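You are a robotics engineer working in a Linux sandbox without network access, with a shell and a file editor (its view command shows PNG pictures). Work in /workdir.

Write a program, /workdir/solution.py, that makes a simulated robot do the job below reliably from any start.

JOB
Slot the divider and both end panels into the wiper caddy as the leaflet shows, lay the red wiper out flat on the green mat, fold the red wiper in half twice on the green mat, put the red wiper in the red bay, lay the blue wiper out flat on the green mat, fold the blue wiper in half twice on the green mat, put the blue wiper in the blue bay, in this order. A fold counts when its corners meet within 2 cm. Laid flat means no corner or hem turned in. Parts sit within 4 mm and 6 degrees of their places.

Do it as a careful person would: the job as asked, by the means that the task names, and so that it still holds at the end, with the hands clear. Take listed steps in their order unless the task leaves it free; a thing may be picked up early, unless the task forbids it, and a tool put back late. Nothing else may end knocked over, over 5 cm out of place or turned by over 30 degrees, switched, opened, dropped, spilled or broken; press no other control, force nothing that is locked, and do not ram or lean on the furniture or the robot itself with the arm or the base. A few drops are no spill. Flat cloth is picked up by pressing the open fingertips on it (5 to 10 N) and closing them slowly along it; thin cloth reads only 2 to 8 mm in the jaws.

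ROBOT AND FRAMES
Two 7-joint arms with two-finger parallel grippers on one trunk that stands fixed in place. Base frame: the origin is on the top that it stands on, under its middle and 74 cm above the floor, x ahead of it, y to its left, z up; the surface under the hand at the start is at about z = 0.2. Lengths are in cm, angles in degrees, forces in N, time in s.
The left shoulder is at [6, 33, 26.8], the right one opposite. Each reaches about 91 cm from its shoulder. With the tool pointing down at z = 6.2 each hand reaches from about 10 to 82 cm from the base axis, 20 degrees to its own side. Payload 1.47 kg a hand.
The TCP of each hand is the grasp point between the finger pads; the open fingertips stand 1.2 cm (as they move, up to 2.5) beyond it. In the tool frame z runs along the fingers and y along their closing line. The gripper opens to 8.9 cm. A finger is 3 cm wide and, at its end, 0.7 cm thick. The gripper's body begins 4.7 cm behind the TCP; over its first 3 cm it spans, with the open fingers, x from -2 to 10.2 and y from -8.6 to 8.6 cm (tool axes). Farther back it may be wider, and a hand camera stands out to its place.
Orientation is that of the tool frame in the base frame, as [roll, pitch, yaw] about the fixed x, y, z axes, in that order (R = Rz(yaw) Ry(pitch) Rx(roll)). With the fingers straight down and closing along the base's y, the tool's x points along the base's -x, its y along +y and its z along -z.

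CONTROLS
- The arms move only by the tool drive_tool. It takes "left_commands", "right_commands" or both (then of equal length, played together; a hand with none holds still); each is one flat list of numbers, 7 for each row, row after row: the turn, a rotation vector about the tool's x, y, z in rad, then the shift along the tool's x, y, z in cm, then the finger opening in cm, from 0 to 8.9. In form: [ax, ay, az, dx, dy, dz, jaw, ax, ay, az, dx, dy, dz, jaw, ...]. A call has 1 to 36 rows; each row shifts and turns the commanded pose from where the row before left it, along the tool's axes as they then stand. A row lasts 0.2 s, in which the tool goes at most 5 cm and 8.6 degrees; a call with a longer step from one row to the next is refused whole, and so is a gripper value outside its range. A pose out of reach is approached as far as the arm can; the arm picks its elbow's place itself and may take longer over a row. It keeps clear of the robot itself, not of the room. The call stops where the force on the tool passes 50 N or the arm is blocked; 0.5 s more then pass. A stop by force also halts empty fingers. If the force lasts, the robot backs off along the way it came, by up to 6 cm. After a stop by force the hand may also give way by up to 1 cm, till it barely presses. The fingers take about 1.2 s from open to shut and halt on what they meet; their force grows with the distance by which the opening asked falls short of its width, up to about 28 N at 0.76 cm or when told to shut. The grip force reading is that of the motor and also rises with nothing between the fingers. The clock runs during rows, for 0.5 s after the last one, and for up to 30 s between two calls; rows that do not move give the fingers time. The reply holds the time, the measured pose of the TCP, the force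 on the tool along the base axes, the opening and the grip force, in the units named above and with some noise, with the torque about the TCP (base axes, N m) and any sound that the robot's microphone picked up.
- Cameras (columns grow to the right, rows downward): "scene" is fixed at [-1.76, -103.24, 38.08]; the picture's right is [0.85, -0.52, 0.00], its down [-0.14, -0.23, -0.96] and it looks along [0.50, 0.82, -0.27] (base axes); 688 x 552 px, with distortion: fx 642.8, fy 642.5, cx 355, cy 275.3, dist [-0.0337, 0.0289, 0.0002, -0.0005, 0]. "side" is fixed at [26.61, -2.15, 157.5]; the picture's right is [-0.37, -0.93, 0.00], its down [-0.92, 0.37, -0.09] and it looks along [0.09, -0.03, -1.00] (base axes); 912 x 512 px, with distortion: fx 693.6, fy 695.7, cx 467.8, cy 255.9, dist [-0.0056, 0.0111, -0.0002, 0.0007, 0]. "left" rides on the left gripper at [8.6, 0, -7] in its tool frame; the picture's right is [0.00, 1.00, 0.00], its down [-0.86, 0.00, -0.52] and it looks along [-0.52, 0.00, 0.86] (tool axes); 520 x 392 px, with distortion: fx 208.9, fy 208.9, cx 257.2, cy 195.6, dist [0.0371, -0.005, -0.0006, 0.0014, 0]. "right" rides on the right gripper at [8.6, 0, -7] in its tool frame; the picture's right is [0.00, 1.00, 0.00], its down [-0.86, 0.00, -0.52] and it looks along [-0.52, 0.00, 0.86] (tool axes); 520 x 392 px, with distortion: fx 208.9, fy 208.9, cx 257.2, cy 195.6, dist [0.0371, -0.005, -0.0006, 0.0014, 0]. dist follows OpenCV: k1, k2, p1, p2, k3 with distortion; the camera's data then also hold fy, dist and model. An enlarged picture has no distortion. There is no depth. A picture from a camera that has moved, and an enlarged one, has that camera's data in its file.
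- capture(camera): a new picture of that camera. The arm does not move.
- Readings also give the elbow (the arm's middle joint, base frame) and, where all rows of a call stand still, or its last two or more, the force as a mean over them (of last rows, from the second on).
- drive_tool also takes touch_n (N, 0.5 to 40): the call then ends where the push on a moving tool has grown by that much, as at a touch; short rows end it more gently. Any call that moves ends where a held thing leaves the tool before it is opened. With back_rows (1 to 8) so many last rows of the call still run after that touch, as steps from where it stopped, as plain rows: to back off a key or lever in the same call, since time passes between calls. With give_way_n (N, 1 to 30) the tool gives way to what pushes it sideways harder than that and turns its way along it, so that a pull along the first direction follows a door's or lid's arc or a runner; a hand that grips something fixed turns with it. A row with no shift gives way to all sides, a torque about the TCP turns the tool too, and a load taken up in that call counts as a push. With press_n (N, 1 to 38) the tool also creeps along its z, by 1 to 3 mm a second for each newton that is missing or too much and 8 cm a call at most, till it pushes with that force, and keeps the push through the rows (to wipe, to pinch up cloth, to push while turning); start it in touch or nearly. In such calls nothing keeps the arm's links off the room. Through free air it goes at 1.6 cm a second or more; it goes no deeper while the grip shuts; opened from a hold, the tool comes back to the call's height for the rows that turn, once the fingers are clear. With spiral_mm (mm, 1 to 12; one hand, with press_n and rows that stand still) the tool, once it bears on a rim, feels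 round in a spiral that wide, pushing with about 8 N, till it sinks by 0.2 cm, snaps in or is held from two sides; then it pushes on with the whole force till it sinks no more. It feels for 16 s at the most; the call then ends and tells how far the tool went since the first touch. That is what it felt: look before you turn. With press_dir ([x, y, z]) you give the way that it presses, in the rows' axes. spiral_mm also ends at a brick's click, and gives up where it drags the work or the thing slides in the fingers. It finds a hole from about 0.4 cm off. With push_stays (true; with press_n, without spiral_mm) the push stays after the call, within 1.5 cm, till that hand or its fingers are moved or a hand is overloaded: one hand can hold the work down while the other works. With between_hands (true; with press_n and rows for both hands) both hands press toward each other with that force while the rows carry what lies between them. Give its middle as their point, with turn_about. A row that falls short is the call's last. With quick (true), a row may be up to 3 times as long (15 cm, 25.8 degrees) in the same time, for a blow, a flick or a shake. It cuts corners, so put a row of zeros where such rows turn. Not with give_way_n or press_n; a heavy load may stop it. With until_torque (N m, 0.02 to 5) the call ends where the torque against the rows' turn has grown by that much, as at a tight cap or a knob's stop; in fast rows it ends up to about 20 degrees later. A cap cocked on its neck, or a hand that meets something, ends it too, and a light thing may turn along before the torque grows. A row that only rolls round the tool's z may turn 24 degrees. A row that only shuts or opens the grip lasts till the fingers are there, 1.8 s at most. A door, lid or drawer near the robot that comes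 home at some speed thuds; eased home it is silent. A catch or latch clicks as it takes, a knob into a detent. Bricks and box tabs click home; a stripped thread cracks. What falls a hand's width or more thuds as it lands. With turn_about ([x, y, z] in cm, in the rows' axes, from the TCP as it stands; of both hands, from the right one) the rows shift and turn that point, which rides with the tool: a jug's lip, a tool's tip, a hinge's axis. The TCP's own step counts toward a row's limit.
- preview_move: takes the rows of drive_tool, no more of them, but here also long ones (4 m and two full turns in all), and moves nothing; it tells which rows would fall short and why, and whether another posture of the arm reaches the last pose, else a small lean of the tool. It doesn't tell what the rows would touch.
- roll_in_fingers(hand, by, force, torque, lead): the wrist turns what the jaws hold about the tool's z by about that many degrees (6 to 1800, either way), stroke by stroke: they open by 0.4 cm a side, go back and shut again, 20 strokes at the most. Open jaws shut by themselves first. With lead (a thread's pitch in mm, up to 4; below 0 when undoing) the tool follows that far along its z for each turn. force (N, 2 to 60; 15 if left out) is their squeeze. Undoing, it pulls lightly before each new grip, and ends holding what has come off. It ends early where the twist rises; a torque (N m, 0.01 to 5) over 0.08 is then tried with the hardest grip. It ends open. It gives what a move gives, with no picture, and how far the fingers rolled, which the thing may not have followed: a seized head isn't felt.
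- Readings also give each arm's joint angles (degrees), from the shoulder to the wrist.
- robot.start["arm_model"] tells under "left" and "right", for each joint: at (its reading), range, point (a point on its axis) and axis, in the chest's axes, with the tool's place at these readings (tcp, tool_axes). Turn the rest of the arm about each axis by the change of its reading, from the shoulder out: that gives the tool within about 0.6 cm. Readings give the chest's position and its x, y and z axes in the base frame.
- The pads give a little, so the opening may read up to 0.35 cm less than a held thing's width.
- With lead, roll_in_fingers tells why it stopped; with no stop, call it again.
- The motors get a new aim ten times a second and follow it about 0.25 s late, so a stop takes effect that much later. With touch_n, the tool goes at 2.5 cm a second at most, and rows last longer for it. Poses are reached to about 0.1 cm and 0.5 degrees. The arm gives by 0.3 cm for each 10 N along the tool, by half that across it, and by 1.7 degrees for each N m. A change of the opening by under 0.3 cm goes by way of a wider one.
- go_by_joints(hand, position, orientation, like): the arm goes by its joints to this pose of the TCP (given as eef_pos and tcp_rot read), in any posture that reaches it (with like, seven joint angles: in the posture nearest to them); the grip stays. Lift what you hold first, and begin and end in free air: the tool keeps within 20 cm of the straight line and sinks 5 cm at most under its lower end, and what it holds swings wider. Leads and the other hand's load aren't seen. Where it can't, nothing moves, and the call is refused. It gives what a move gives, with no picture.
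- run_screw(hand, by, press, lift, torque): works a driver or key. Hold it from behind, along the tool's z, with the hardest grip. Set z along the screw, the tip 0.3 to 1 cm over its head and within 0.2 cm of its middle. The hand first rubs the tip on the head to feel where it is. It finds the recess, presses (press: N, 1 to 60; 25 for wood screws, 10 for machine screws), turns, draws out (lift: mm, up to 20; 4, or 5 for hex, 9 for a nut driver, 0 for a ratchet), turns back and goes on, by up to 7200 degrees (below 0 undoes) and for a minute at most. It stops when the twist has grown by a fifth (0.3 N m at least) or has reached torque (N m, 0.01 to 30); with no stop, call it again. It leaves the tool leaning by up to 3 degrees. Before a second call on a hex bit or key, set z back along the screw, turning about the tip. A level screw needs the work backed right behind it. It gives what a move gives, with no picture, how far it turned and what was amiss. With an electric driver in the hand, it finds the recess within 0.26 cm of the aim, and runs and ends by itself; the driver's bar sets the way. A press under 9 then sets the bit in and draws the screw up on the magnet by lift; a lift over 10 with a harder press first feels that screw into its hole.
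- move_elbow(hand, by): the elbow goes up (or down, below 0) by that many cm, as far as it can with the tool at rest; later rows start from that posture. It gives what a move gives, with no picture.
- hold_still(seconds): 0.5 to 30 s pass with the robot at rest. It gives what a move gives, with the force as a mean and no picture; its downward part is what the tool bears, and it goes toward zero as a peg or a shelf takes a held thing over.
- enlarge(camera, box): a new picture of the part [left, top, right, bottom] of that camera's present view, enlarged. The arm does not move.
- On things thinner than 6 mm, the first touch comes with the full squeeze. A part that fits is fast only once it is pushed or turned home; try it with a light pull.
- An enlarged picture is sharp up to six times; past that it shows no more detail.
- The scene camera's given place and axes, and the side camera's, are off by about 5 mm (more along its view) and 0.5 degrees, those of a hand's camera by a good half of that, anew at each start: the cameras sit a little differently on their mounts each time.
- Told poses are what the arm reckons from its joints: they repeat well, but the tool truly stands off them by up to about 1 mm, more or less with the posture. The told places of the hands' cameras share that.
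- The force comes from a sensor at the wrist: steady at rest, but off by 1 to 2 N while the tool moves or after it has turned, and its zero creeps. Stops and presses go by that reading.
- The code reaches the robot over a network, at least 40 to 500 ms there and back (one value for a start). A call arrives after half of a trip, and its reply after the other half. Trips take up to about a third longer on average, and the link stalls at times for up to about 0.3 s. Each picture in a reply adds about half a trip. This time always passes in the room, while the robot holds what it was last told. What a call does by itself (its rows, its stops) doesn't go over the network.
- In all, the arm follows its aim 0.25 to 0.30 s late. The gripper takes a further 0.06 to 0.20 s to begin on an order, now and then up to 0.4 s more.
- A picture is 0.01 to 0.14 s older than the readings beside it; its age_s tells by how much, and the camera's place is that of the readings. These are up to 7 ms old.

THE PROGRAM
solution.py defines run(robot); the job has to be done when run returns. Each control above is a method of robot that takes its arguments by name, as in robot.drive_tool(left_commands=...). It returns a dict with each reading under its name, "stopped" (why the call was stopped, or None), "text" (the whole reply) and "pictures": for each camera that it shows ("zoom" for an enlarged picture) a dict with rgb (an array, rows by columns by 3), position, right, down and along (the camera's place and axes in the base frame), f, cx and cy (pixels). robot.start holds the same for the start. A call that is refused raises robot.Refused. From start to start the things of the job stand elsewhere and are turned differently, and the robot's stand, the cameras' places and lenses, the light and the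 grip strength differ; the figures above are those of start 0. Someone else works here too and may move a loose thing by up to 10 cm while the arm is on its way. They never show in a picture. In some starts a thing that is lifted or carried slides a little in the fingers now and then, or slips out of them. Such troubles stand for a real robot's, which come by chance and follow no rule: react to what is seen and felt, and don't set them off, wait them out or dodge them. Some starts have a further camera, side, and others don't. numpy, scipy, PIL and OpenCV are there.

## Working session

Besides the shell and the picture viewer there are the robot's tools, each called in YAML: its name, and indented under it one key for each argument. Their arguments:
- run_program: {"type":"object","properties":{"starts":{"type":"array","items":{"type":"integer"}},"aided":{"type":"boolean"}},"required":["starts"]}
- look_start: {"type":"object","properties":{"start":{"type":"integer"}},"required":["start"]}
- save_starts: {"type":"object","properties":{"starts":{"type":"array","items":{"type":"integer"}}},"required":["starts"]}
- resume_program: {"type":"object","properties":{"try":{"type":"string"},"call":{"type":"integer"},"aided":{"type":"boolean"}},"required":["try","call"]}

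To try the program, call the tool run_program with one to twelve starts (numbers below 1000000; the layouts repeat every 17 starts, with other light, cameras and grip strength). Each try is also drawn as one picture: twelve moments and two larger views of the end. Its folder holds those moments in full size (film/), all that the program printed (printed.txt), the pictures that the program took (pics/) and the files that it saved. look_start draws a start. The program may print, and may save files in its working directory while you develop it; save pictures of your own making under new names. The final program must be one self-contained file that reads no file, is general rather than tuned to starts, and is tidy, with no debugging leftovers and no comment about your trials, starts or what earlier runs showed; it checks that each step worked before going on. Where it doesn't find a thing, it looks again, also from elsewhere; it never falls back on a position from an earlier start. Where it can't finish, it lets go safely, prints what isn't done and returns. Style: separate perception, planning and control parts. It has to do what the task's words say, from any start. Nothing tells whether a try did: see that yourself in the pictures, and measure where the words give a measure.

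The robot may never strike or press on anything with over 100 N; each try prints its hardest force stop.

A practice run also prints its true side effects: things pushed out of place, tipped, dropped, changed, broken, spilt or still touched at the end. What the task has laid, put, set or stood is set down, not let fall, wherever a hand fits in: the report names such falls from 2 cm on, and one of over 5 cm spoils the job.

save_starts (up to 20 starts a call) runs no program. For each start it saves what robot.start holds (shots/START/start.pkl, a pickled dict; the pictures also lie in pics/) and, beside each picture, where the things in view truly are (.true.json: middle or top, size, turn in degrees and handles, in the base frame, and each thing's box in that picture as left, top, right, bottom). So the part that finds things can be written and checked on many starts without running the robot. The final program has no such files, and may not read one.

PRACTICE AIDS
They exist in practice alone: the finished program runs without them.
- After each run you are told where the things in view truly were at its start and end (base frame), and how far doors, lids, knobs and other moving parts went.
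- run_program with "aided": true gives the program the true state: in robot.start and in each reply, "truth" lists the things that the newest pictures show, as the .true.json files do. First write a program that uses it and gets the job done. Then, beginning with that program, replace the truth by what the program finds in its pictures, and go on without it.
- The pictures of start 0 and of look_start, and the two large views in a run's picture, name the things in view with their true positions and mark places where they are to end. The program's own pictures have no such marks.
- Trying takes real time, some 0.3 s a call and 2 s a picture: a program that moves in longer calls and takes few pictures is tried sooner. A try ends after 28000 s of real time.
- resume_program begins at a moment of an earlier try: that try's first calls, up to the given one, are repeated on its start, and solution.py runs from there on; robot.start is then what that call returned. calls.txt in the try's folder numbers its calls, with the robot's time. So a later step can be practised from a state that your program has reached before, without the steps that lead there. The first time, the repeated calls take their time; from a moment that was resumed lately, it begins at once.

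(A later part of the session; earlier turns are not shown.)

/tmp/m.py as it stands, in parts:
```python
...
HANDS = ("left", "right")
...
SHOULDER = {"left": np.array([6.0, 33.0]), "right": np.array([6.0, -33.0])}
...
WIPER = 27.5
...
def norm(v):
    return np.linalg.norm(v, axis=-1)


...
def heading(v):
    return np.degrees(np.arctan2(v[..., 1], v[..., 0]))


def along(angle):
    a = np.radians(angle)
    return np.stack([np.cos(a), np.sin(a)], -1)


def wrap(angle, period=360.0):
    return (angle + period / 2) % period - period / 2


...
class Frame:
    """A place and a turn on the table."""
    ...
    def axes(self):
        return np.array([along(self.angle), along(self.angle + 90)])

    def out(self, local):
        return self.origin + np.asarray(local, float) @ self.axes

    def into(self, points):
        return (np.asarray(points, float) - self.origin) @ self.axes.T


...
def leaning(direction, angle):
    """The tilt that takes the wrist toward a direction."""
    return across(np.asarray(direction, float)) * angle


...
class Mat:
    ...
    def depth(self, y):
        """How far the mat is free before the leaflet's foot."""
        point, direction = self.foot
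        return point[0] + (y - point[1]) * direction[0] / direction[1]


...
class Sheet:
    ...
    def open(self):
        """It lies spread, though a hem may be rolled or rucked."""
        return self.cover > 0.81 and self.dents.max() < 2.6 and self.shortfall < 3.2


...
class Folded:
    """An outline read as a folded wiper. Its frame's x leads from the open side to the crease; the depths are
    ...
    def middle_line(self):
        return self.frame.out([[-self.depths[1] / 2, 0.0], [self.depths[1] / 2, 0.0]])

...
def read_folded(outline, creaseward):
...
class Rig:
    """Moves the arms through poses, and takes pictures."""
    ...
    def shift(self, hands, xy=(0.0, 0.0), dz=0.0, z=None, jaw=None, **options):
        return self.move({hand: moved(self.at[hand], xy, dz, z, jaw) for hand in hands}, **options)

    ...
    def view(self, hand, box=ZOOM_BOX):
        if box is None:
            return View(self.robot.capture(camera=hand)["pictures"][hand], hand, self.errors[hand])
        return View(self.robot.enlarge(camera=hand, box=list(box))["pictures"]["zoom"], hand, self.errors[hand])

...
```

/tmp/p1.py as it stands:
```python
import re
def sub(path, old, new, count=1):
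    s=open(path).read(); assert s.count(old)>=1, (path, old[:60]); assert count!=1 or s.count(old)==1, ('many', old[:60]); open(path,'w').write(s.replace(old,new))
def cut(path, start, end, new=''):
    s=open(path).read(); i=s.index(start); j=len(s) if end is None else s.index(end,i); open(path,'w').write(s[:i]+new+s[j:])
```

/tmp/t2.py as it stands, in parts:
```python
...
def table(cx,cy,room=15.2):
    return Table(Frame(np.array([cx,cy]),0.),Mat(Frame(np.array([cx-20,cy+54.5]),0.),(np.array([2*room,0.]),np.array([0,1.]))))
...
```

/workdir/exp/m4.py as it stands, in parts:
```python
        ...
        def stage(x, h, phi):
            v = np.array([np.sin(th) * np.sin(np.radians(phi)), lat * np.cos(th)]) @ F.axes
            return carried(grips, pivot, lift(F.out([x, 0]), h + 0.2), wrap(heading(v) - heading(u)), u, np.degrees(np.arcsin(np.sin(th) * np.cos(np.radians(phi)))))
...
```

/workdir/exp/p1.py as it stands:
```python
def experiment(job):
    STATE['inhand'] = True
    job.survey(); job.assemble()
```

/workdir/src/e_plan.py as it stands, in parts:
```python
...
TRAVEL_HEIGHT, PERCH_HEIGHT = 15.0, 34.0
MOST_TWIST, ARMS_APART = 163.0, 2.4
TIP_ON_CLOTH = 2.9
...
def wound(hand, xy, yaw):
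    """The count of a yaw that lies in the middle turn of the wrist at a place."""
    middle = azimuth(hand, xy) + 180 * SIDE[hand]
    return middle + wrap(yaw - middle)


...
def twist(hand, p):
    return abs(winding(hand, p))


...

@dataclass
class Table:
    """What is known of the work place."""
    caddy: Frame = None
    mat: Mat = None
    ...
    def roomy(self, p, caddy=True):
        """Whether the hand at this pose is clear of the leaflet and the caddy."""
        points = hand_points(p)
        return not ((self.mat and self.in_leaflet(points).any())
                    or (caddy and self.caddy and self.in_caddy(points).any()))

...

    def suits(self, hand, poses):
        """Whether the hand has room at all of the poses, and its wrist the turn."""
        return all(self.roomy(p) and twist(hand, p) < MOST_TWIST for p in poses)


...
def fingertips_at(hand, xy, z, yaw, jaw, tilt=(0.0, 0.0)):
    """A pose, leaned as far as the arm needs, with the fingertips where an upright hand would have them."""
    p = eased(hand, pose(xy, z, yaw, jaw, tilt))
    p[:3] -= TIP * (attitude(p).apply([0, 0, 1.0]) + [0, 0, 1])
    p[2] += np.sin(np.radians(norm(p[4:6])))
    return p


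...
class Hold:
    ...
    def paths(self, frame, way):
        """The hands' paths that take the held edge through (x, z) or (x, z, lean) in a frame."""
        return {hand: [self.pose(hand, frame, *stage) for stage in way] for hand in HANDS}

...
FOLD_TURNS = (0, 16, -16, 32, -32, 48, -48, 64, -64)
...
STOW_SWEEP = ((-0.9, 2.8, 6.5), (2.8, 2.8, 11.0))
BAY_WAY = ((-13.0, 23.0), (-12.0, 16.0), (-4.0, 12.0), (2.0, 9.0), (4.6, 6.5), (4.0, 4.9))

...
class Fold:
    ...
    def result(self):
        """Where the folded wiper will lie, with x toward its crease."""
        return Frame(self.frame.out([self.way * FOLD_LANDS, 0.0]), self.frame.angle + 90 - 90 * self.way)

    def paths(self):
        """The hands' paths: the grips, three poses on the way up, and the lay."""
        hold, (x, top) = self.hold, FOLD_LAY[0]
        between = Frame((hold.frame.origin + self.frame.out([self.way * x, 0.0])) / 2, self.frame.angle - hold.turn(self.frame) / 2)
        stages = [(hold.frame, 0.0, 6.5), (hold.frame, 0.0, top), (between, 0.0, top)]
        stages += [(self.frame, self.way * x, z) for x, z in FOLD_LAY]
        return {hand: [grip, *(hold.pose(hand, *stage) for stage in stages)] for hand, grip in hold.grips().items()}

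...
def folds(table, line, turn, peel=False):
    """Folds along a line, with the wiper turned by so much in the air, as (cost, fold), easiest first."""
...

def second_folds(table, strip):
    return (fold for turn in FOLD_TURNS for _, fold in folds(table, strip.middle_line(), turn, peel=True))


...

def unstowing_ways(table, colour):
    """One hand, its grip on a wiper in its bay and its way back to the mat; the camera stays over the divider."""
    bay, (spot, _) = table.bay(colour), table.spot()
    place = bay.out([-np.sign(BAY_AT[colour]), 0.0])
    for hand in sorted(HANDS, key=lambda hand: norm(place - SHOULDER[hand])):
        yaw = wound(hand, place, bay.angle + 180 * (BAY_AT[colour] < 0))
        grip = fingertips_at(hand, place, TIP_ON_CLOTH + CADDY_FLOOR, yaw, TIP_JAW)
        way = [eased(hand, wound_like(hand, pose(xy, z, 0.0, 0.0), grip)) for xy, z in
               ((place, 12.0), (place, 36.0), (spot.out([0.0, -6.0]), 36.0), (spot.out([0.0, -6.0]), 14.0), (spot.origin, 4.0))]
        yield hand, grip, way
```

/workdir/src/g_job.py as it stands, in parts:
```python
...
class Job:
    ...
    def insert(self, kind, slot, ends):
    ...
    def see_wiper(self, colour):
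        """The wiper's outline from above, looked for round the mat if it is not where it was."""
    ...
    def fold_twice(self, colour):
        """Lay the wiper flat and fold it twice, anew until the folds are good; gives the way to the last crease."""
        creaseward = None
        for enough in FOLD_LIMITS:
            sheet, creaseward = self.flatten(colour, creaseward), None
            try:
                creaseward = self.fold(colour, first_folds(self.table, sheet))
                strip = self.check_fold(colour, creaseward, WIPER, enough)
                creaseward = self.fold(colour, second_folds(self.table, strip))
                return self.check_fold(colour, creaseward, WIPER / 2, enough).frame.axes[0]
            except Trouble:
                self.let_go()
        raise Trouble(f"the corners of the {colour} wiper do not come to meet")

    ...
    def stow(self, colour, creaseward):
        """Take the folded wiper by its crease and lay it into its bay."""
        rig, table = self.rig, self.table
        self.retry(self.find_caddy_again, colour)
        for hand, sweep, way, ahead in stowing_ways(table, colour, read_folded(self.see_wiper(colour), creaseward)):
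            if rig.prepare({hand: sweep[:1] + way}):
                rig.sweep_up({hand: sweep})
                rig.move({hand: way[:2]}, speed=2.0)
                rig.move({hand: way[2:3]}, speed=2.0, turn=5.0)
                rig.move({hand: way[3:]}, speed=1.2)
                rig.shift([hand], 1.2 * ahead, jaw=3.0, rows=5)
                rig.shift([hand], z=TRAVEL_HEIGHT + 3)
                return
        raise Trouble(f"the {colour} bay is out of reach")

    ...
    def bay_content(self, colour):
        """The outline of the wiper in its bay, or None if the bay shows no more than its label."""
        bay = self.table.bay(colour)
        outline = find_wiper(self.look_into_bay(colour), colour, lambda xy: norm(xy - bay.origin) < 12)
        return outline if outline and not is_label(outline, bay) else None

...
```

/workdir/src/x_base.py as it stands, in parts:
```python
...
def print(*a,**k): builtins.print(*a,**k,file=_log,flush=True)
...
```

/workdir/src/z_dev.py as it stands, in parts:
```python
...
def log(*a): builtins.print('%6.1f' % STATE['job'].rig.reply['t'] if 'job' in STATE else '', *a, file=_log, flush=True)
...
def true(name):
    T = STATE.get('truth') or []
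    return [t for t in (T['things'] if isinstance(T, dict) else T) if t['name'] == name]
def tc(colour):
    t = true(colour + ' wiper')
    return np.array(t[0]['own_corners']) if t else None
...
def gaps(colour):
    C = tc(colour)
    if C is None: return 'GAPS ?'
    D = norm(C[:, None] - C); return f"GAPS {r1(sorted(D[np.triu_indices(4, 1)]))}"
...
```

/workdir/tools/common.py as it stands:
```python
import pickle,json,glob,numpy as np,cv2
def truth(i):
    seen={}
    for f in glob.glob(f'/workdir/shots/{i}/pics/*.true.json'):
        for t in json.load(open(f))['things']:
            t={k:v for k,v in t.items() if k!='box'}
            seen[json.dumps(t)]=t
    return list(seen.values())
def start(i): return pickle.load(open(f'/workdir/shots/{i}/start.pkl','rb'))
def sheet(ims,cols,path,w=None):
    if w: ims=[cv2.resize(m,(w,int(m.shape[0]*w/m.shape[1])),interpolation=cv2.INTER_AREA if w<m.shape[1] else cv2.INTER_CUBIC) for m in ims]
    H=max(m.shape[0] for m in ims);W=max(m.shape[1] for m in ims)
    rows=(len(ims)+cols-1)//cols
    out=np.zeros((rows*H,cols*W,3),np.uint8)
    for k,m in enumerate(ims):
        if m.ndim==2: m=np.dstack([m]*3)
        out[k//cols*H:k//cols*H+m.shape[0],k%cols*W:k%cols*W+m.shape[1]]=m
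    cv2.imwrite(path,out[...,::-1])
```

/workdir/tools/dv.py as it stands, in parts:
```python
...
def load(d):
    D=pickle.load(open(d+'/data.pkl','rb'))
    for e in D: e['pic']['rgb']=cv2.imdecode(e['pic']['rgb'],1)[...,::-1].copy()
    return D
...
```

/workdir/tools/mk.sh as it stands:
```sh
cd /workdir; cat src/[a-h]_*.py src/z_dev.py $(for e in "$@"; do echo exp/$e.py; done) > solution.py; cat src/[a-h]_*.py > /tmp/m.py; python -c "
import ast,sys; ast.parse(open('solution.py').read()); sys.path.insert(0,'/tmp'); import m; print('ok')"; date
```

View /workdir/v/a.png

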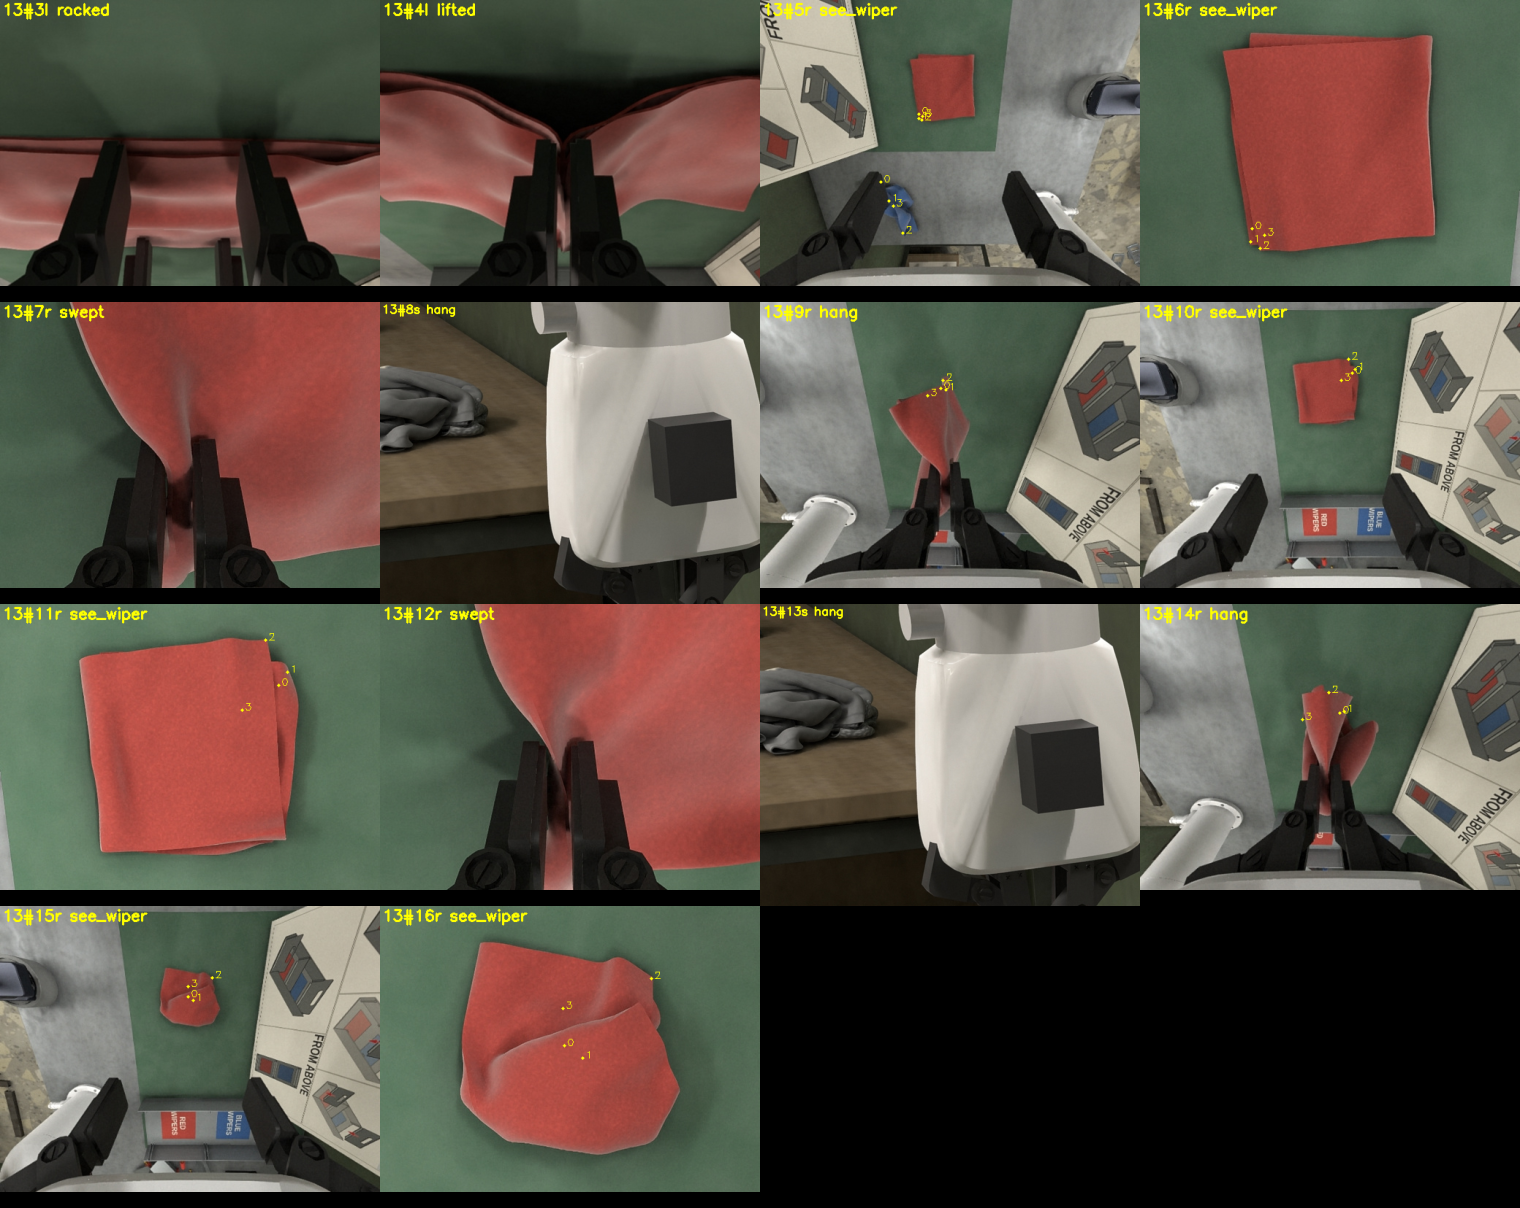

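```bash
cd /workdir; python - <<'E'
import json,glob,numpy as np
for s in range(17):
    T={}
    for f in glob.glob(f'shots/{s}/pics/*.true.json')+glob.glob(f'shots/{s}/*.true.json'):
        j=json.load(open(f)); j=j['things'] if isinstance(j,dict) else j
        for t in j: T[t['name']]=t
    c=np.array(T['wiper caddy']['centre']); l=T.get('wiper caddy leaflet')
    print(s,c[:2],l and (np.round(np.array(l['centre'])-[c[0],c[1],0],1).tolist(),l.get('size'),l['yaw']))
E
grep -n "class Mat" -A22 src/c_things.py | head -40
```

```text
0 [ 41.5 -41. ] ([19.5, 32.6, 13.5], [42.0, 19.3, 26.5], -91.0)
1 [41.5 -6. ] ([19.7, 33.1, 13.5], [42.0, 19.3, 26.5], -86.0)
2 [ 41.5 -16. ] ([20.1, 32.7, 13.5], [42.0, 19.3, 26.5], -88.0)
3 [ 41.5 -36. ] ([21.6, 34.0, 13.5], [42.0, 19.3, 26.5], -89.0)
4 [ 36.5 -31. ] ([20.4, 32.8, 13.5], [42.0, 19.3, 26.5], -94.0)
5 [ 41.5 -31. ] ([21.2, 32.3, 13.5], [42.0, 19.3, 26.5], -88.0)
6 [ 36.5 -11. ] ([20.5, 32.9, 13.5], [42.0, 19.3, 26.5], -87.0)
7 [ 36.5 -51. ] ([21.9, 33.0, 13.5], [42.0, 19.3, 26.5], -90.0)
8 [ 41.5 -36. ] ([21.9, 33.0, 13.5], [42.0, 19.3, 26.5], -90.0)
9 [ 36.5 -51. ] ([21.9, 33.0, 13.5], [42.0, 19.3, 26.5], -90.0)
10 [ 41.5 -46. ] ([21.9, 33.0, 13.5], [42.0, 19.3, 26.5], -90.0)
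11 [ 41.5 -46. ] ([21.6, 33.5, 13.5], [42.0, 19.3, 26.5], -91.0)
12 [ 41.5 -26. ] ([21.3, 33.1, 13.5], [42.0, 19.3, 26.5], -87.0)
13 [ 41.5 -41. ] ([21.3, 32.2, 13.5], [42.0, 19.3, 26.5], -89.0)
14 [ 41.5 -46. ] ([22.0, 33.7, 13.5], [42.0, 19.3, 26.5], -91.0)
15 [ 41.5 -31. ] ([21.5, 34.0, 13.5], [42.0, 19.3, 26.5], -90.0)
16 [ 41.5 -36. ] ([21.9, 33.0, 13.5], [42.0, 19.3, 26.5], -90.0)
4:class Mat:
5-    """The free part of the mat, in a frame at its near left corner: x away from the robot, y to the left."""
6-    frame: Frame
7-    foot: tuple
8-
9-    def depth(self, y):
10-        """How far the mat is free before the leaflet's foot."""
11-        point, direction = self.foot
12-        return point[0] + (y - point[1]) * direction[0] / direction[1]
13-
14-
15-def find_mat(views, caddy):
16-    """The mat's near and left edges and the foot of the leaflet, left of the caddy."""
17-    xs, ys = np.arange(-32, 26, 0.2), np.arange(CADDY_HALF[1] + 1, 70, 0.2)
18-    grid = caddy.out(np.stack(np.meshgrid(xs, ys, indexing="ij"), -1))
19-    points = lift(grid, MAT_TOP)
20-    green, seen = np.full(grid.shape[:2], -1.0), np.zeros(grid.shape[:2], bool)
21-    for view in views:
22-        shown = view.shows(points)
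23-        green = np.where(shown & ~seen, view.sample(view.tint("green"), view.project(points)), green)
24-        seen |= shown
25-    level = np.percentile(green[40:190, 20:190], 70)
26-    if level < TINT_LEAST["green"]:
```

```bash
cd /workdir; python tools/dv.py 3 500 /workdir/runs/041_start3:68 /workdir/runs/041_start9:54 /workdir/runs/041_start1:68
```

```text
3
```

View /workdir/v/a.png

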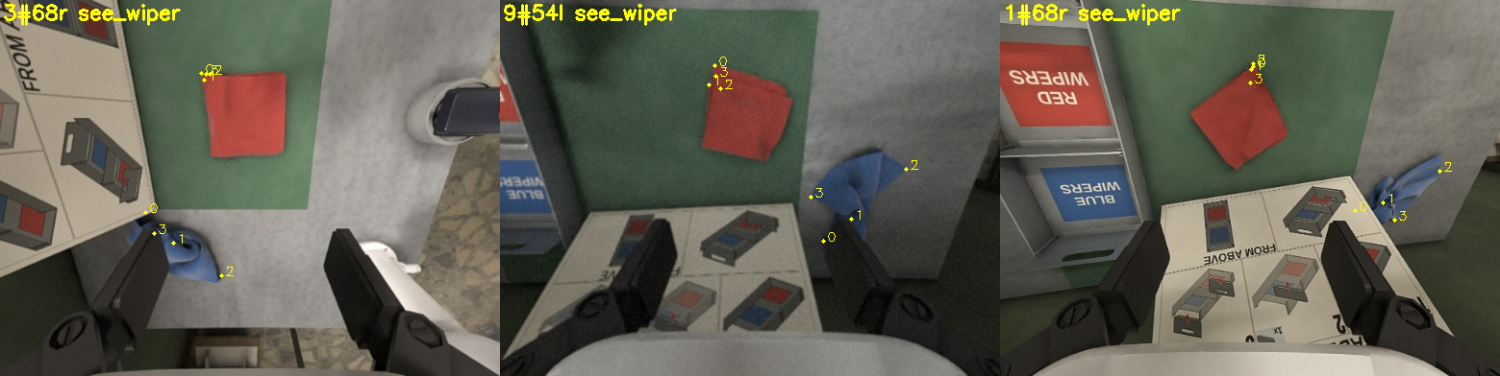

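```bash
cd /workdir; cat > /tmp/q5.py <<'E'
import sys; sys.path.insert(0,'/tmp')
from p1 import *
P='src/e_plan.py'
cut(P,'BAY_WAY =','\n\n@dataclass\nclass Fold:','''
# A folded wiper furls when it hangs free. So it is towed, with its tail on the mat and then on the caddy's rim.
# The way into a bay, from its middle: (ahead, height, lean back).
BAY_WAY = ((-20.0, 9.0, 0.0), (-12.0, 11.5, 0.0), (-6.0, 11.2, 0.0), (0.0, 8.6, 0.0), (3.6, 6.4, 6.0), (5.0, 4.4, 10.0))
TOW_LENGTH = 8.0
''')
sub(P,'''    def suits(self, hand, poses):''','''    def lane(self, colour):
        """The places along the way into a bay, which keep the wiper off the leaflet, and that way's frame."""
        bay, ahead = self.bay(colour, -90), np.array([stage[0] for stage in BAY_WAY])
        x, y = self.mat.frame.into(bay.out([-16.0, 0.0]))
        aside = min(0.0, self.mat.depth(y) - WIPER / 4 - x)
        return bay.out(np.stack([ahead, aside * np.interp(ahead, [-16.0, -4.0, 4.0], [1.0, 0.0, -0.2])], -1)), bay

    def suits(self, hand, poses):''')
cut(P,'def second_folds(','def unstowing_ways','''def second_folds(table, strip, colour):
    """Folds of a strip, easiest first, with those ahead whose crease comes to face the wiper's bay."""
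    entry = table.lane(colour)[0][0]
    for turn in FOLD_TURNS:
        options = [(cost + abs(wrap(fold.result.angle - heading(entry - fold.result.origin))) / 5, fold)
                   for cost, fold in folds(table, strip.middle_line(), turn, peel=True)]
        yield from (fold for _, fold in sorted(options, key=lambda option: option[0]))


def towing(start, places):
    """The frames of a wiper's held edge as it is towed from its start through the places: four to each place."""
    frames = [start]
    for place in places:
        for xy in np.linspace(frames[-1].origin, place, 5)[1:]:
            frames.append(Frame(xy, frames[-1].angle + wrap(heading(xy - frames[-1].out([-TOW_LENGTH, 0.0])) - frames[-1].angle)))
    return frames[1:]


def stowing_ways(table, colour, folded):
    """One hand, its sweep at the middle of a folded wiper's crease, its way into the bay and that way's direction."""
    crease, (places, bay) = Frame(folded.middle_line()[1], folded.frame.angle), table.lane(colour)
    start = Frame(crease.out([-STOW_SWEEP[-1][0], 0.0]), crease.angle)
    towed = towing(start, [start.out([3.0, 0.0]), *places[:2]])
    square = towed[-1].angle + wrap(bay.angle - towed[-1].angle)
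    stages = [(frame, z, 0.0) for frame, z in zip(towed[3:], np.interp(range(9), (0, 4, 8), (6.5, BAY_WAY[0][1], BAY_WAY[1][1])))]
    stages += [(Frame(xy, square), z, lean) for xy, (_, z, lean) in zip(places[2:], BAY_WAY[2:])]
    options = []
    for hand, flip in itertools.product(HANDS, (90, -90)):
        offset = wound(hand, crease.origin, crease.angle + flip) - crease.angle
        sweep = [fingertips_at(hand, crease.out([-(outer + inner) / 2, 0.0]), TIP_ON_CLOTH, crease.angle + offset, inner - outer,
                               leaning(crease.axes[0], roll)) for outer, inner, roll in STOW_SWEEP]
        way = [fingertips_at(hand, frame.origin, z, frame.angle + offset, 0.0, leaning(-frame.axes[0], lean)) for frame, z, lean in stages]
        if table.suits(hand, sweep) and all(twist(hand, p) < MOST_TWIST and table.roomy(p, caddy=False) for p in way):
            cost = 10 * norm(way[-3][4:6]) + 10 * norm(sweep[0][4:6]) + max(twist(hand, p) for p in way) / 4
            options.append((cost + norm(bay.origin - SHOULDER[hand]), hand, sweep, way, bay.axes[0]))
    return [option[1:] for option in sorted(options, key=lambda option: option[0])]


''')
J='src/g_job.py'
sub(J,"second_folds(self.table, strip))","second_folds(self.table, strip, colour))")
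cut(J,"                rig.move({hand: way[:2]}, speed=2.0)\n                rig.move({hand: way[2:3]}","                rig.shift([hand], z=TRAVEL_HEIGHT + 3)","""                rig.move({hand: way}, speed=1.0, turn=5.0)
                rig.shift([hand], 0.5 * ahead, jaw=2.4, rows=5)
""")
sub(J,'"""Take the folded wiper by its crease and lay it into its bay."""','"""Take the folded wiper by its crease and tow it into its bay."""')
E
python /tmp/q5.py; cat > exp/n4.py <<'E'
def experiment(job):
    o = job.see_wiper('red'); STATE['stage'] = 1; ahead = along(heading(o.middle - tc('red')[:, :2].mean(0)))
    ahead = job.fold('red', second_folds(job.table, read_folded(o, ahead), 'red'))
    job.stow('red', ahead); job.bay_content('red')
Job.find_caddy_again = lambda s, c: None
_mv = Rig.move
def move(s, paths, **k):
    if k.get('speed') == 1.0 and k.get('turn') == 5.0 and STATE['stage'] == 3:
        (h, way), = paths.items()
        for a, b in ((0, 5), (5, 9), (9, 11), (11, 13)):
            _mv(s, {h: way[a:b]}, **k); v = STATE.get('tag'); STATE['tag'] = 'tow'; s.view(h, None); STATE['tag'] = v; log('  tow', gaps('red'))
        return False
    return _mv(s, paths, **k)
Rig.move = move
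E
sh tools/mk.sh r13 n4; cat tools/fp.py; cat >> tools/fp.py <<'E'
E
for s in 6 8 10; do echo == $s; grep -vE "joints|> (let_go|insert)" runs/041_start$s/log.txt | cut -c1-210 | head -16; done
```

```text
ok
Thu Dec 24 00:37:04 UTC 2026
import sys,time; sys.path.insert(0,'/tmp')
from m import *
from types import SimpleNamespace as N
Q=np.array([[-1,-1],[1,-1],[1,1],[-1,1.]])
for cx,cy in sorted(set(zip([41.5,41.5,41.5,41.5,36.5,41.5,36.5,36.5,41.5,36.5]+[41.5]*7,[-41,-6,-16,-36,-31,-31,-11,-51,-36,-51,-46,-46,-26,-41,-46,-31,-36]))):
  for depth,dx,ang in ((29.3,0.3,0),(31.5,-1,8),(30,0,-12)):
    tb=Table(Frame(np.array([cx,cy]),0.0),Mat(Frame(np.array([cx-20,cy+54.5]),0.0),(np.array([depth,-15.0]),np.array([0.0,1.0]))))
    sp=tb.spot()[0]; F=Frame(sp.out([dx,0]),ang); t=time.time(); f=next(first_folds(tb,N(square_corners=F.out(Q*13.75))),None)
    d=lambda f: f"{round(wrap(f.result.angle))}/t{round(f.hold.turn(f.frame))}/c{f.cost(tb):.0f}"
    if f is None: print(cx,cy,depth,'NO F1',end=' | '); continue
    g=next(second_folds(tb,Folded(f.result,np.array([13.75]*3),None)),None)
    s=g and len(stowing_ways(tb,'red',Folded(g.result,np.array([13.75]*3),None))), g and len(stowing_ways(tb,'blue',Folded(g.result,np.array([13.75]*3),None)))
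    print(cx,cy,d(f),g and d(g),s,f'{time.time()-t:.1f}s',end=' | ')
  print()
== 6
  41.4   survey [36.5, -10.91] 0.02 {'left': [-0.22, -0.17, -0.0, -0.15, -0.05, 0.12], 'right': [0.25, -0.2, 0.01, -0.24, -0.03, -0.16]}
  51.4   look_over_mat [16.3, 43.8] 0.0 room 15.1 spot [31.4, 20.9] [('end panel', 0.63, [39.4, 19.6]), ('end panel', 0.58, [9.4, 13.5]), ('divider', 0.54, [26.5, 11.5]), ('divider', 0.33, [14.7, 58.5])]
  60.4   plan_transfer right (180, 0, 0.0) pick [26.5, 11.5, 4.7, -61.6] place [36.5, -10.9, 4.1, -90.0]
  70.1   inspect #8 right 0.62 err [-0.06, -0.03] -0.5 yaw -62
  86.7       ! stopped in row 2 (right hand): the held thing left the tool; the commanded pose is now the measured one
  87.8   TROUBLE in slot_panel stopped in row 2 (right hand): the held thing left the tool; the commanded pose is now the measured one
  87.8   TROUBLE in insert stopped in row 2 (right hand): the held thing left the tool; the commanded pose is now the measured one
  93.3   is_seated #9 False score 0.39 off [-0.07, 1.31] -0.7 caddy [36.51, -10.94] 0.1 TRUE ([36.5, -11.0, 3.0], -90.0) ([36.5, -10.7, 5.6], -90.0, 17)
 102.8   look_over_mat [16.2, 43.9] 0.1 room 15.1 spot [31.4, 20.8] [('end panel', 0.72, [39.4, 19.6]), ('end panel', 0.59, [9.4, 13.6]), ('end panel', 0.35, [43.1, 17.0]), ('divider', 0.32, [-2.6, 0.5])]
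 102.8 > stand_up
 116.8   look_over_mat [16.2, 43.7] 0.1 room 15.0 spot [31.3, 20.8] [('end panel', 0.67, [39.3, 19.5]), ('end panel', 0.59, [9.3, 13.5]), ('divider', 0.31, [-2.8, 0.7]), ('divider', 0.3, [15.4, 59.6])]
 116.8 > stand_up
 131.4   look_over_mat [16.3, 43.7] -0.0 room 15.1 spot [31.3, 20.9] [('end panel', 0.68, [39.5, 19.6]), ('end panel', 0.58, [9.5, 13.6]), ('divider', 0.33, [-2.7, 0.9])]
 131.4 > stand_up
 147.2   look_over_mat [16.2, 43.7] 0.1 room 15.0 spot [31.2, 20.8] [('end panel', 0.66, [39.2, 19.5]), ('end panel', 0.65, [9.4, 13.6]), ('divider', 0.3, [-4.5, 0.3])]
 147.2 > stand_up
== 8
  34.5   survey [41.44, -36.01] -0.11 {'left': [0.32, 0.16, -0.03, 0.04, -0.06, 0.18], 'right': [-0.15, 0.1, -0.35, 0.01, -0.03, -0.21]}
  44.6   look_over_mat [21.3, 18.7] -0.1 room 16.1 spot [37.4, -0.0] [('end panel', 0.71, [44.3, -19.0]), ('end panel', 0.66, [21.3, -14.9]), ('divider', 0.66, [33.0, -12.2])]
  54.8   plan_transfer right (0, 0, 0.0) pick [33.0, -12.2, 4.7, -91.2] place [41.4, -36.0, 4.1, -90.1]
  63.1   inspect #8 right 0.64 err [-0.01, -0.1] 0.0 yaw -91
  90.7   slot_panel True -0.02
  99.8   is_seated #9 True score 0.64 off [-0.1, 0.07] 0.0 caddy [41.46, -36.01] -0.1 TRUE ([41.5, -36.0, 3.0], -90.0) ([41.5, -35.9, 3.1], -90.0, 0)
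 103.8   plan_transfer right (0, 0, 0.0) pick [44.3, -19.0, 6.7, -144.1] place [59.3, -36.0, 6.1, -270.1]
 106.7   inspect #10 right 0.65 err [-0.07, 0.11] 0.1 yaw -144
 139.9   slot_panel False 2.37
 153.9   TROUBLE in insert the end panel does not go into its slot
 160.5   is_seated #11 False score 0.12 off [-0.86, -0.97] 2.5 caddy [41.46, -35.96] -0.1 TRUE ([41.5, -36.0, 3.0], -90.0) ([44.5, -19.0, 4.5], 36.0, 0)
 171.2   look_over_mat [21.2, 18.8] -0.1 room 16.2 spot [37.3, -0.0] [('end panel', 0.68, [44.2, -18.9]), ('end panel', 0.66, [21.2, -14.8])]
 175.2   plan_transfer right (0, 0, 0.0) pick [44.2, -18.9, 6.7, -144.2] place [59.3, -36.0, 6.1, -270.1]
 178.5   inspect #14 right 0.66 err [-0.07, 0.14] -0.5 yaw -144
 212.1   slot_panel True 0.72
 221.5   is_seated #15 True score 0.58 off [-0.15, 0.07] -0.2 caddy [41.44, -36.02] -0.1 TRUE ([41.5, -36.0, 3.0], -90.0) ([59.2, -35.9, 4.9], -90.0, 0)
== 10
  34.6   survey [41.36, -45.97] -0.04 {'left': [0.13, 0.11, -0.05, -0.1, -0.25, 0.16], 'right': [-0.07, 0.16, -0.02, -0.14, -0.06, -0.17]}
  44.9   look_over_mat [21.2, 8.7] -0.0 room 16.1 spot [37.3, -6.5] [('end panel', 0.69, [45.6, -22.1]), ('divider', 0.67, [36.2, -18.0]), ('end panel', 0.67, [26.6, -19.4])]
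  54.9   plan_transfer right (0, 0, 0.0) pick [36.2, -18.0, 4.7, -88.2] place [41.4, -46.0, 4.1, -90.0]
  63.0   inspect #8 right 0.67 err [0.05, 0.24] -0.4 yaw -88
  91.5   slot_panel True 0.02
 100.6   is_seated #9 True score 0.63 off [-0.14, 0.04] 0.2 caddy [41.34, -45.98] -0.0 TRUE ([41.5, -46.0, 3.0], -90.0) ([41.4, -46.0, 3.1], 90.0, 0)
 108.0   plan_transfer right (180, 0, 0.0) pick [45.6, -22.1, 6.7, -294.2] place [59.1, -46.0, 6.1, -270.0]
 112.0   inspect #10 right 0.62 err [-0.1, 0.18] -0.2 yaw -294
 123.5       ! heard: thud | stopped in row 14 (right hand): the held thing left the tool; the commanded pose is now the measured one
 126.7   TROUBLE in slot_panel stopped in row 14 (right hand): the held thing left the tool; the commanded pose is now the measured one
 126.7   TROUBLE in insert stopped in row 14 (right hand): the held thing left the tool; the commanded pose is now the measured one
 131.7   is_seated #11 False score 0.08 off [0.44, 0.53] -1.6 caddy [41.34, -46.02] -0.1 TRUE ([41.5, -46.0, 3.0], -90.0) ([43.4, -25.4, 1.0], 69.0, 99)
 143.2   look_over_mat [21.2, 8.5] -0.1 room 16.1 spot [37.3, -6.8] [('end panel', 0.65, [26.6, -19.4]), ('end panel', 0.32, [44.0, -24.0]), ('divider', 0.31, [41.2, -23.1])]
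 147.8   plan_transfer right (180, 0, 0.0) pick [26.6, -19.4, 6.7, -108.9] place [59.1, -46.1, 6.1, -270.1]
 154.3   inspect #14 right 0.67 err [0.05, -0.16] 0.2 yaw -109
 186.2   slot_panel True -0.03
```

```bash
cd /workdir; python - <<'E'
import re
s=open('tools/fp.py').read()
i=s.index("    g=next(second_folds"); j=s.index("  print()")
s=s[:i]+"""    out=''
    for c in ('red','blue'):
        g=next(second_folds(tb,Folded(f.result,np.array([13.75]*3),None),c),None)
        w=g and stowing_ways(tb,c,Folded(g.result,np.array([13.75]*3),None))
        out+=f" {c[0]} {g and d(g)} {g and len(w)}{w and w[0][0][0]}"
    print(cx,cy,d(f),out,end=' | ')
"""+s[j:]
open('tools/fp.py','w').write(s)
E
python tools/fp.py | cut -c1-200
```

```text
36.5 -51 -90/t0/c-1  r 0/t0/c0 3r b 0/t0/c0 3r | 36.5 -51 -98/t-16/c5  r 172/t0/c1 2r b -8/t0/c0 3r | 36.5 -51 -102/t0/c-2  r -12/t0/c0 3r b -12/t0/c0 3r | 
36.5 -31 90/t0/c-3  r -180/t0/c0 2r b 0/t0/c1 3r | 36.5 -31 98/t0/c-3  r -172/t0/c0 2r b 8/t0/c0 3r | 36.5 -31 -86/t16/c3  r 4/t0/c1 3r b 4/t0/c1 3r | 
36.5 -11 -148/t32/c18  r 122/t0/c-2 2r b 122/t0/c-2 2r | 36.5 -11 -156/t16/c11  r 114/t0/c-2 2r b 114/t0/c-2 2r | 36.5 -11 -160/t32/c17  r 110/t0/c-3 2r b 110/t0/c-3 2r | 
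41.5 -46 90/t0/c-2  r -180/t0/c-1 2r b 0/t0/c-1 3r | 41.5 -46 -82/t0/c-2  r -172/t0/c-1 2r b 8/t0/c-1 3r | 41.5 -46 -102/t0/c-2  r 168/t0/c-1 2r b -12/t0/c-1 3r | 
41.5 -41 90/t0/c-2  r -180/t0/c-1 2r b 0/t0/c-0 3r | 41.5 -41 98/t0/c-2  r -172/t0/c-1 2r b 8/t0/c-1 3r | 41.5 -41 -102/t0/c-2  r 168/t0/c-1 2r b -12/t0/c-1 3r | 
41.5 -36 -90/t0/c-2  r -180/t0/c-1 2r b 0/t0/c-0 3r | 41.5 -36 98/t0/c-2  r -172/t0/c-1 2r b 8/t0/c-1 3r | 41.5 -36 -102/t0/c-2  r 168/t0/c-1 2r b -12/t0/c-1 3r | 
41.5 -31 -90/t0/c-2  r -180/t0/c-1 2r b 0/t0/c-0 3r | 41.5 -31 98/t0/c-2  r -172/t0/c-1 2r b 8/t0/c-1 3r | 41.5 -31 -102/t0/c-2  r 168/t0/c-1 2r b -12/t0/c-1 3r | 
41.5 -26 -90/t0/c-2  r -180/t0/c-1 2r b 0/t0/c-1 3r | 41.5 -26 98/t0/c-1  r -172/t0/c-1 2r b 8/t0/c-1 3r | 41.5 -26 -102/t0/c-2  r 168/t0/c-1 1l b 168/t0/c-1 1l | 
41.5 -16 90/t0/c3  r -180/t0/c-2 3r b 0/t0/c-1 3r | 41.5 -16 98/t0/c0  r -172/t0/c-2 3r b 8/t0/c-2 3r | 41.5 -16 -86/t16/c10  r -176/t0/c-0 3r b 4/t0/c-2 3r | 
41.5 -6 -148/t32/c18  r 122/t0/c-2 2r b 122/t0/c-2 2r | 41.5 -6 -156/t16/c8  r 114/t0/c-2 2l b 114/t0/c-2 2l | 41.5 -6 -160/t32/c12  r 110/t0/c-2 1r b 110/t0/c-2 2l | 
```

resume_program:
  try: "036_start13"
  call: 238
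  aided: true

```text
start 13: the program ran to its end; ended at 554 s after 65 calls; force stops 0; side effects: none; picture: runs/045_start13/film.png
truly, at the start (base frame, cm): caddy end panel middle [15.7, -15.3, 4.3], turned -69.0 degrees; caddy divider middle [30.0, -14.8, 2.7], turned -59.0 degrees; caddy end panel middle [43.6, -18.2, 4.5], turned -58.0 degrees; red wiper middle [23.5, 27.7, 1.9], its own corners [[31.8, 20.2, 0.1], [28.6, 28.7, 0.1], [21.9, 35.6, 0.2], [25.2, 19.2, 0.4]], 21% lying open; green mat top [47.3, -19.0, 0.2], turned 90.0 degrees; red bay top [32.6, -41.0, 0.6], turned 90.0 degrees; blue wiper middle [51.0, 30.5, 1.6], its own corners [[53.9, 23.8, 0.1], [52.4, 30.8, 0.1], [49.4, 43.8, 0.1], [48.9, 27.7, 5.7]], 22% lying open; blue bay top [50.4, -41.0, 0.6], turned 90.0 degrees; wiper caddy middle [41.5, -41.0, 3.0], turned -90.0 degrees; wiper caddy leaflet middle [62.8, -8.8, 13.5], turned -89.0 degrees; red hose plug middle [32.2, -58.6, 0.8], turned 0.0 degrees
truly, at the end (base frame, cm): caddy end panel middle [41.4, -60.7, 4.3], turned -70.0 degrees; caddy divider middle [29.7, -63.0, 2.4], turned -56.0 degrees; caddy end panel middle [24.4, -67.2, 1.0], turned -49.0 degrees; red wiper middle [32.6, -41.0, 1.1], its own corners [[26.3, -34.2, 1.0], [26.4, -33.8, 1.3], [25.5, -35.7, 1.4], [26.3, -34.3, 0.8]], 27% lying open; green mat top [47.3, -19.0, 0.2], turned 90.0 degrees; red bay top [32.6, -41.0, 0.6], turned 90.0 degrees; blue wiper middle [51.0, 30.5, 1.6], its own corners [[53.9, 23.8, 0.1], [52.4, 30.8, 0.1], [49.4, 43.8, 0.1], [48.9, 27.7, 5.7]], 22% lying open; blue bay top [50.4, -41.0, 0.6], turned 90.0 degrees; blue hose plug middle [36.6, -64.1, 0.8], turned 0.0 degrees; red hose plug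 middle [33.8, -58.4, 0.8], turned 6.0 degrees; yellow hose plug middle [40.2, -70.6, 0.8], turned 0.0 degrees; red hose plug middle [21.8, -59.3, 0.8], turned -150.0 degrees; wiper caddy middle [41.5, -41.0, 3.0], turned -90.0 degrees
```

```bash
cd /workdir; grep -E "folded|empty_h|tow|TROUB|Error|RESULT|end;|stopped" runs/045_start13/log.txt | cut -c1-260; python tools/dv.py 4 380 /workdir/runs/045_start13:5-40
```

```text
 449.1   folded1 #2 misfit 0.7 depths [13.9, 13.9, 13.9] widths [27.9, 27.9] ang -89.9 true [[-6.6, -14.0, 0.5], [-5.8, 13.7, 0.3], [-6.5, 13.5, 0.3], [-6.6, -13.7, 1.3]] GAPS [0.7, 0.9, 27.2, 27.4, 27.5, 27.7]
 491.1   empty_handed l ok 0.43; r ok 0.20;
 506.7 > stow red
 514.4   folded3 #5 misfit 1.4 depths [14.3, 13.9, 13.3] widths [14.5, 13.9] ang -181.1 true [[-6.8, -6.2, 0.3], [-7.2, -6.5, 0.6], [-6.4, -6.8, 1.0], [-6.2, -6.4, 0.3]] GAPS [0.6, 0.6, 0.8, 0.9, 1.0, 1.0]
 526.7   empty_handed r ok 0.32;
 533.0   tow GAPS [0.5, 0.6, 0.8, 1.3, 1.7, 1.9]
 536.3   tow GAPS [0.4, 0.6, 0.8, 1.3, 1.6, 1.8]
 540.0   tow GAPS [0.9, 1.1, 1.4, 1.6, 1.9, 2.0]
 542.3   tow GAPS [0.2, 0.4, 0.6, 1.7, 1.7, 2.0]
 552.5   bay_content RESULT bay #10 [14.7, 14.9] [7.5, 7.5] GAPS [0.2, 0.5, 0.7, 1.7, 1.7, 2.1] TRUE [[26.3, -34.2, 1.0], [26.4, -33.8, 1.3], [25.5, -35.7, 1.4], [26.3, -34.3, 0.8]] open 0.27 top 2.7 sides [0.5, 2.1, 1.7, 0.2] max 2.1
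 554.4 end; real 439
6
```

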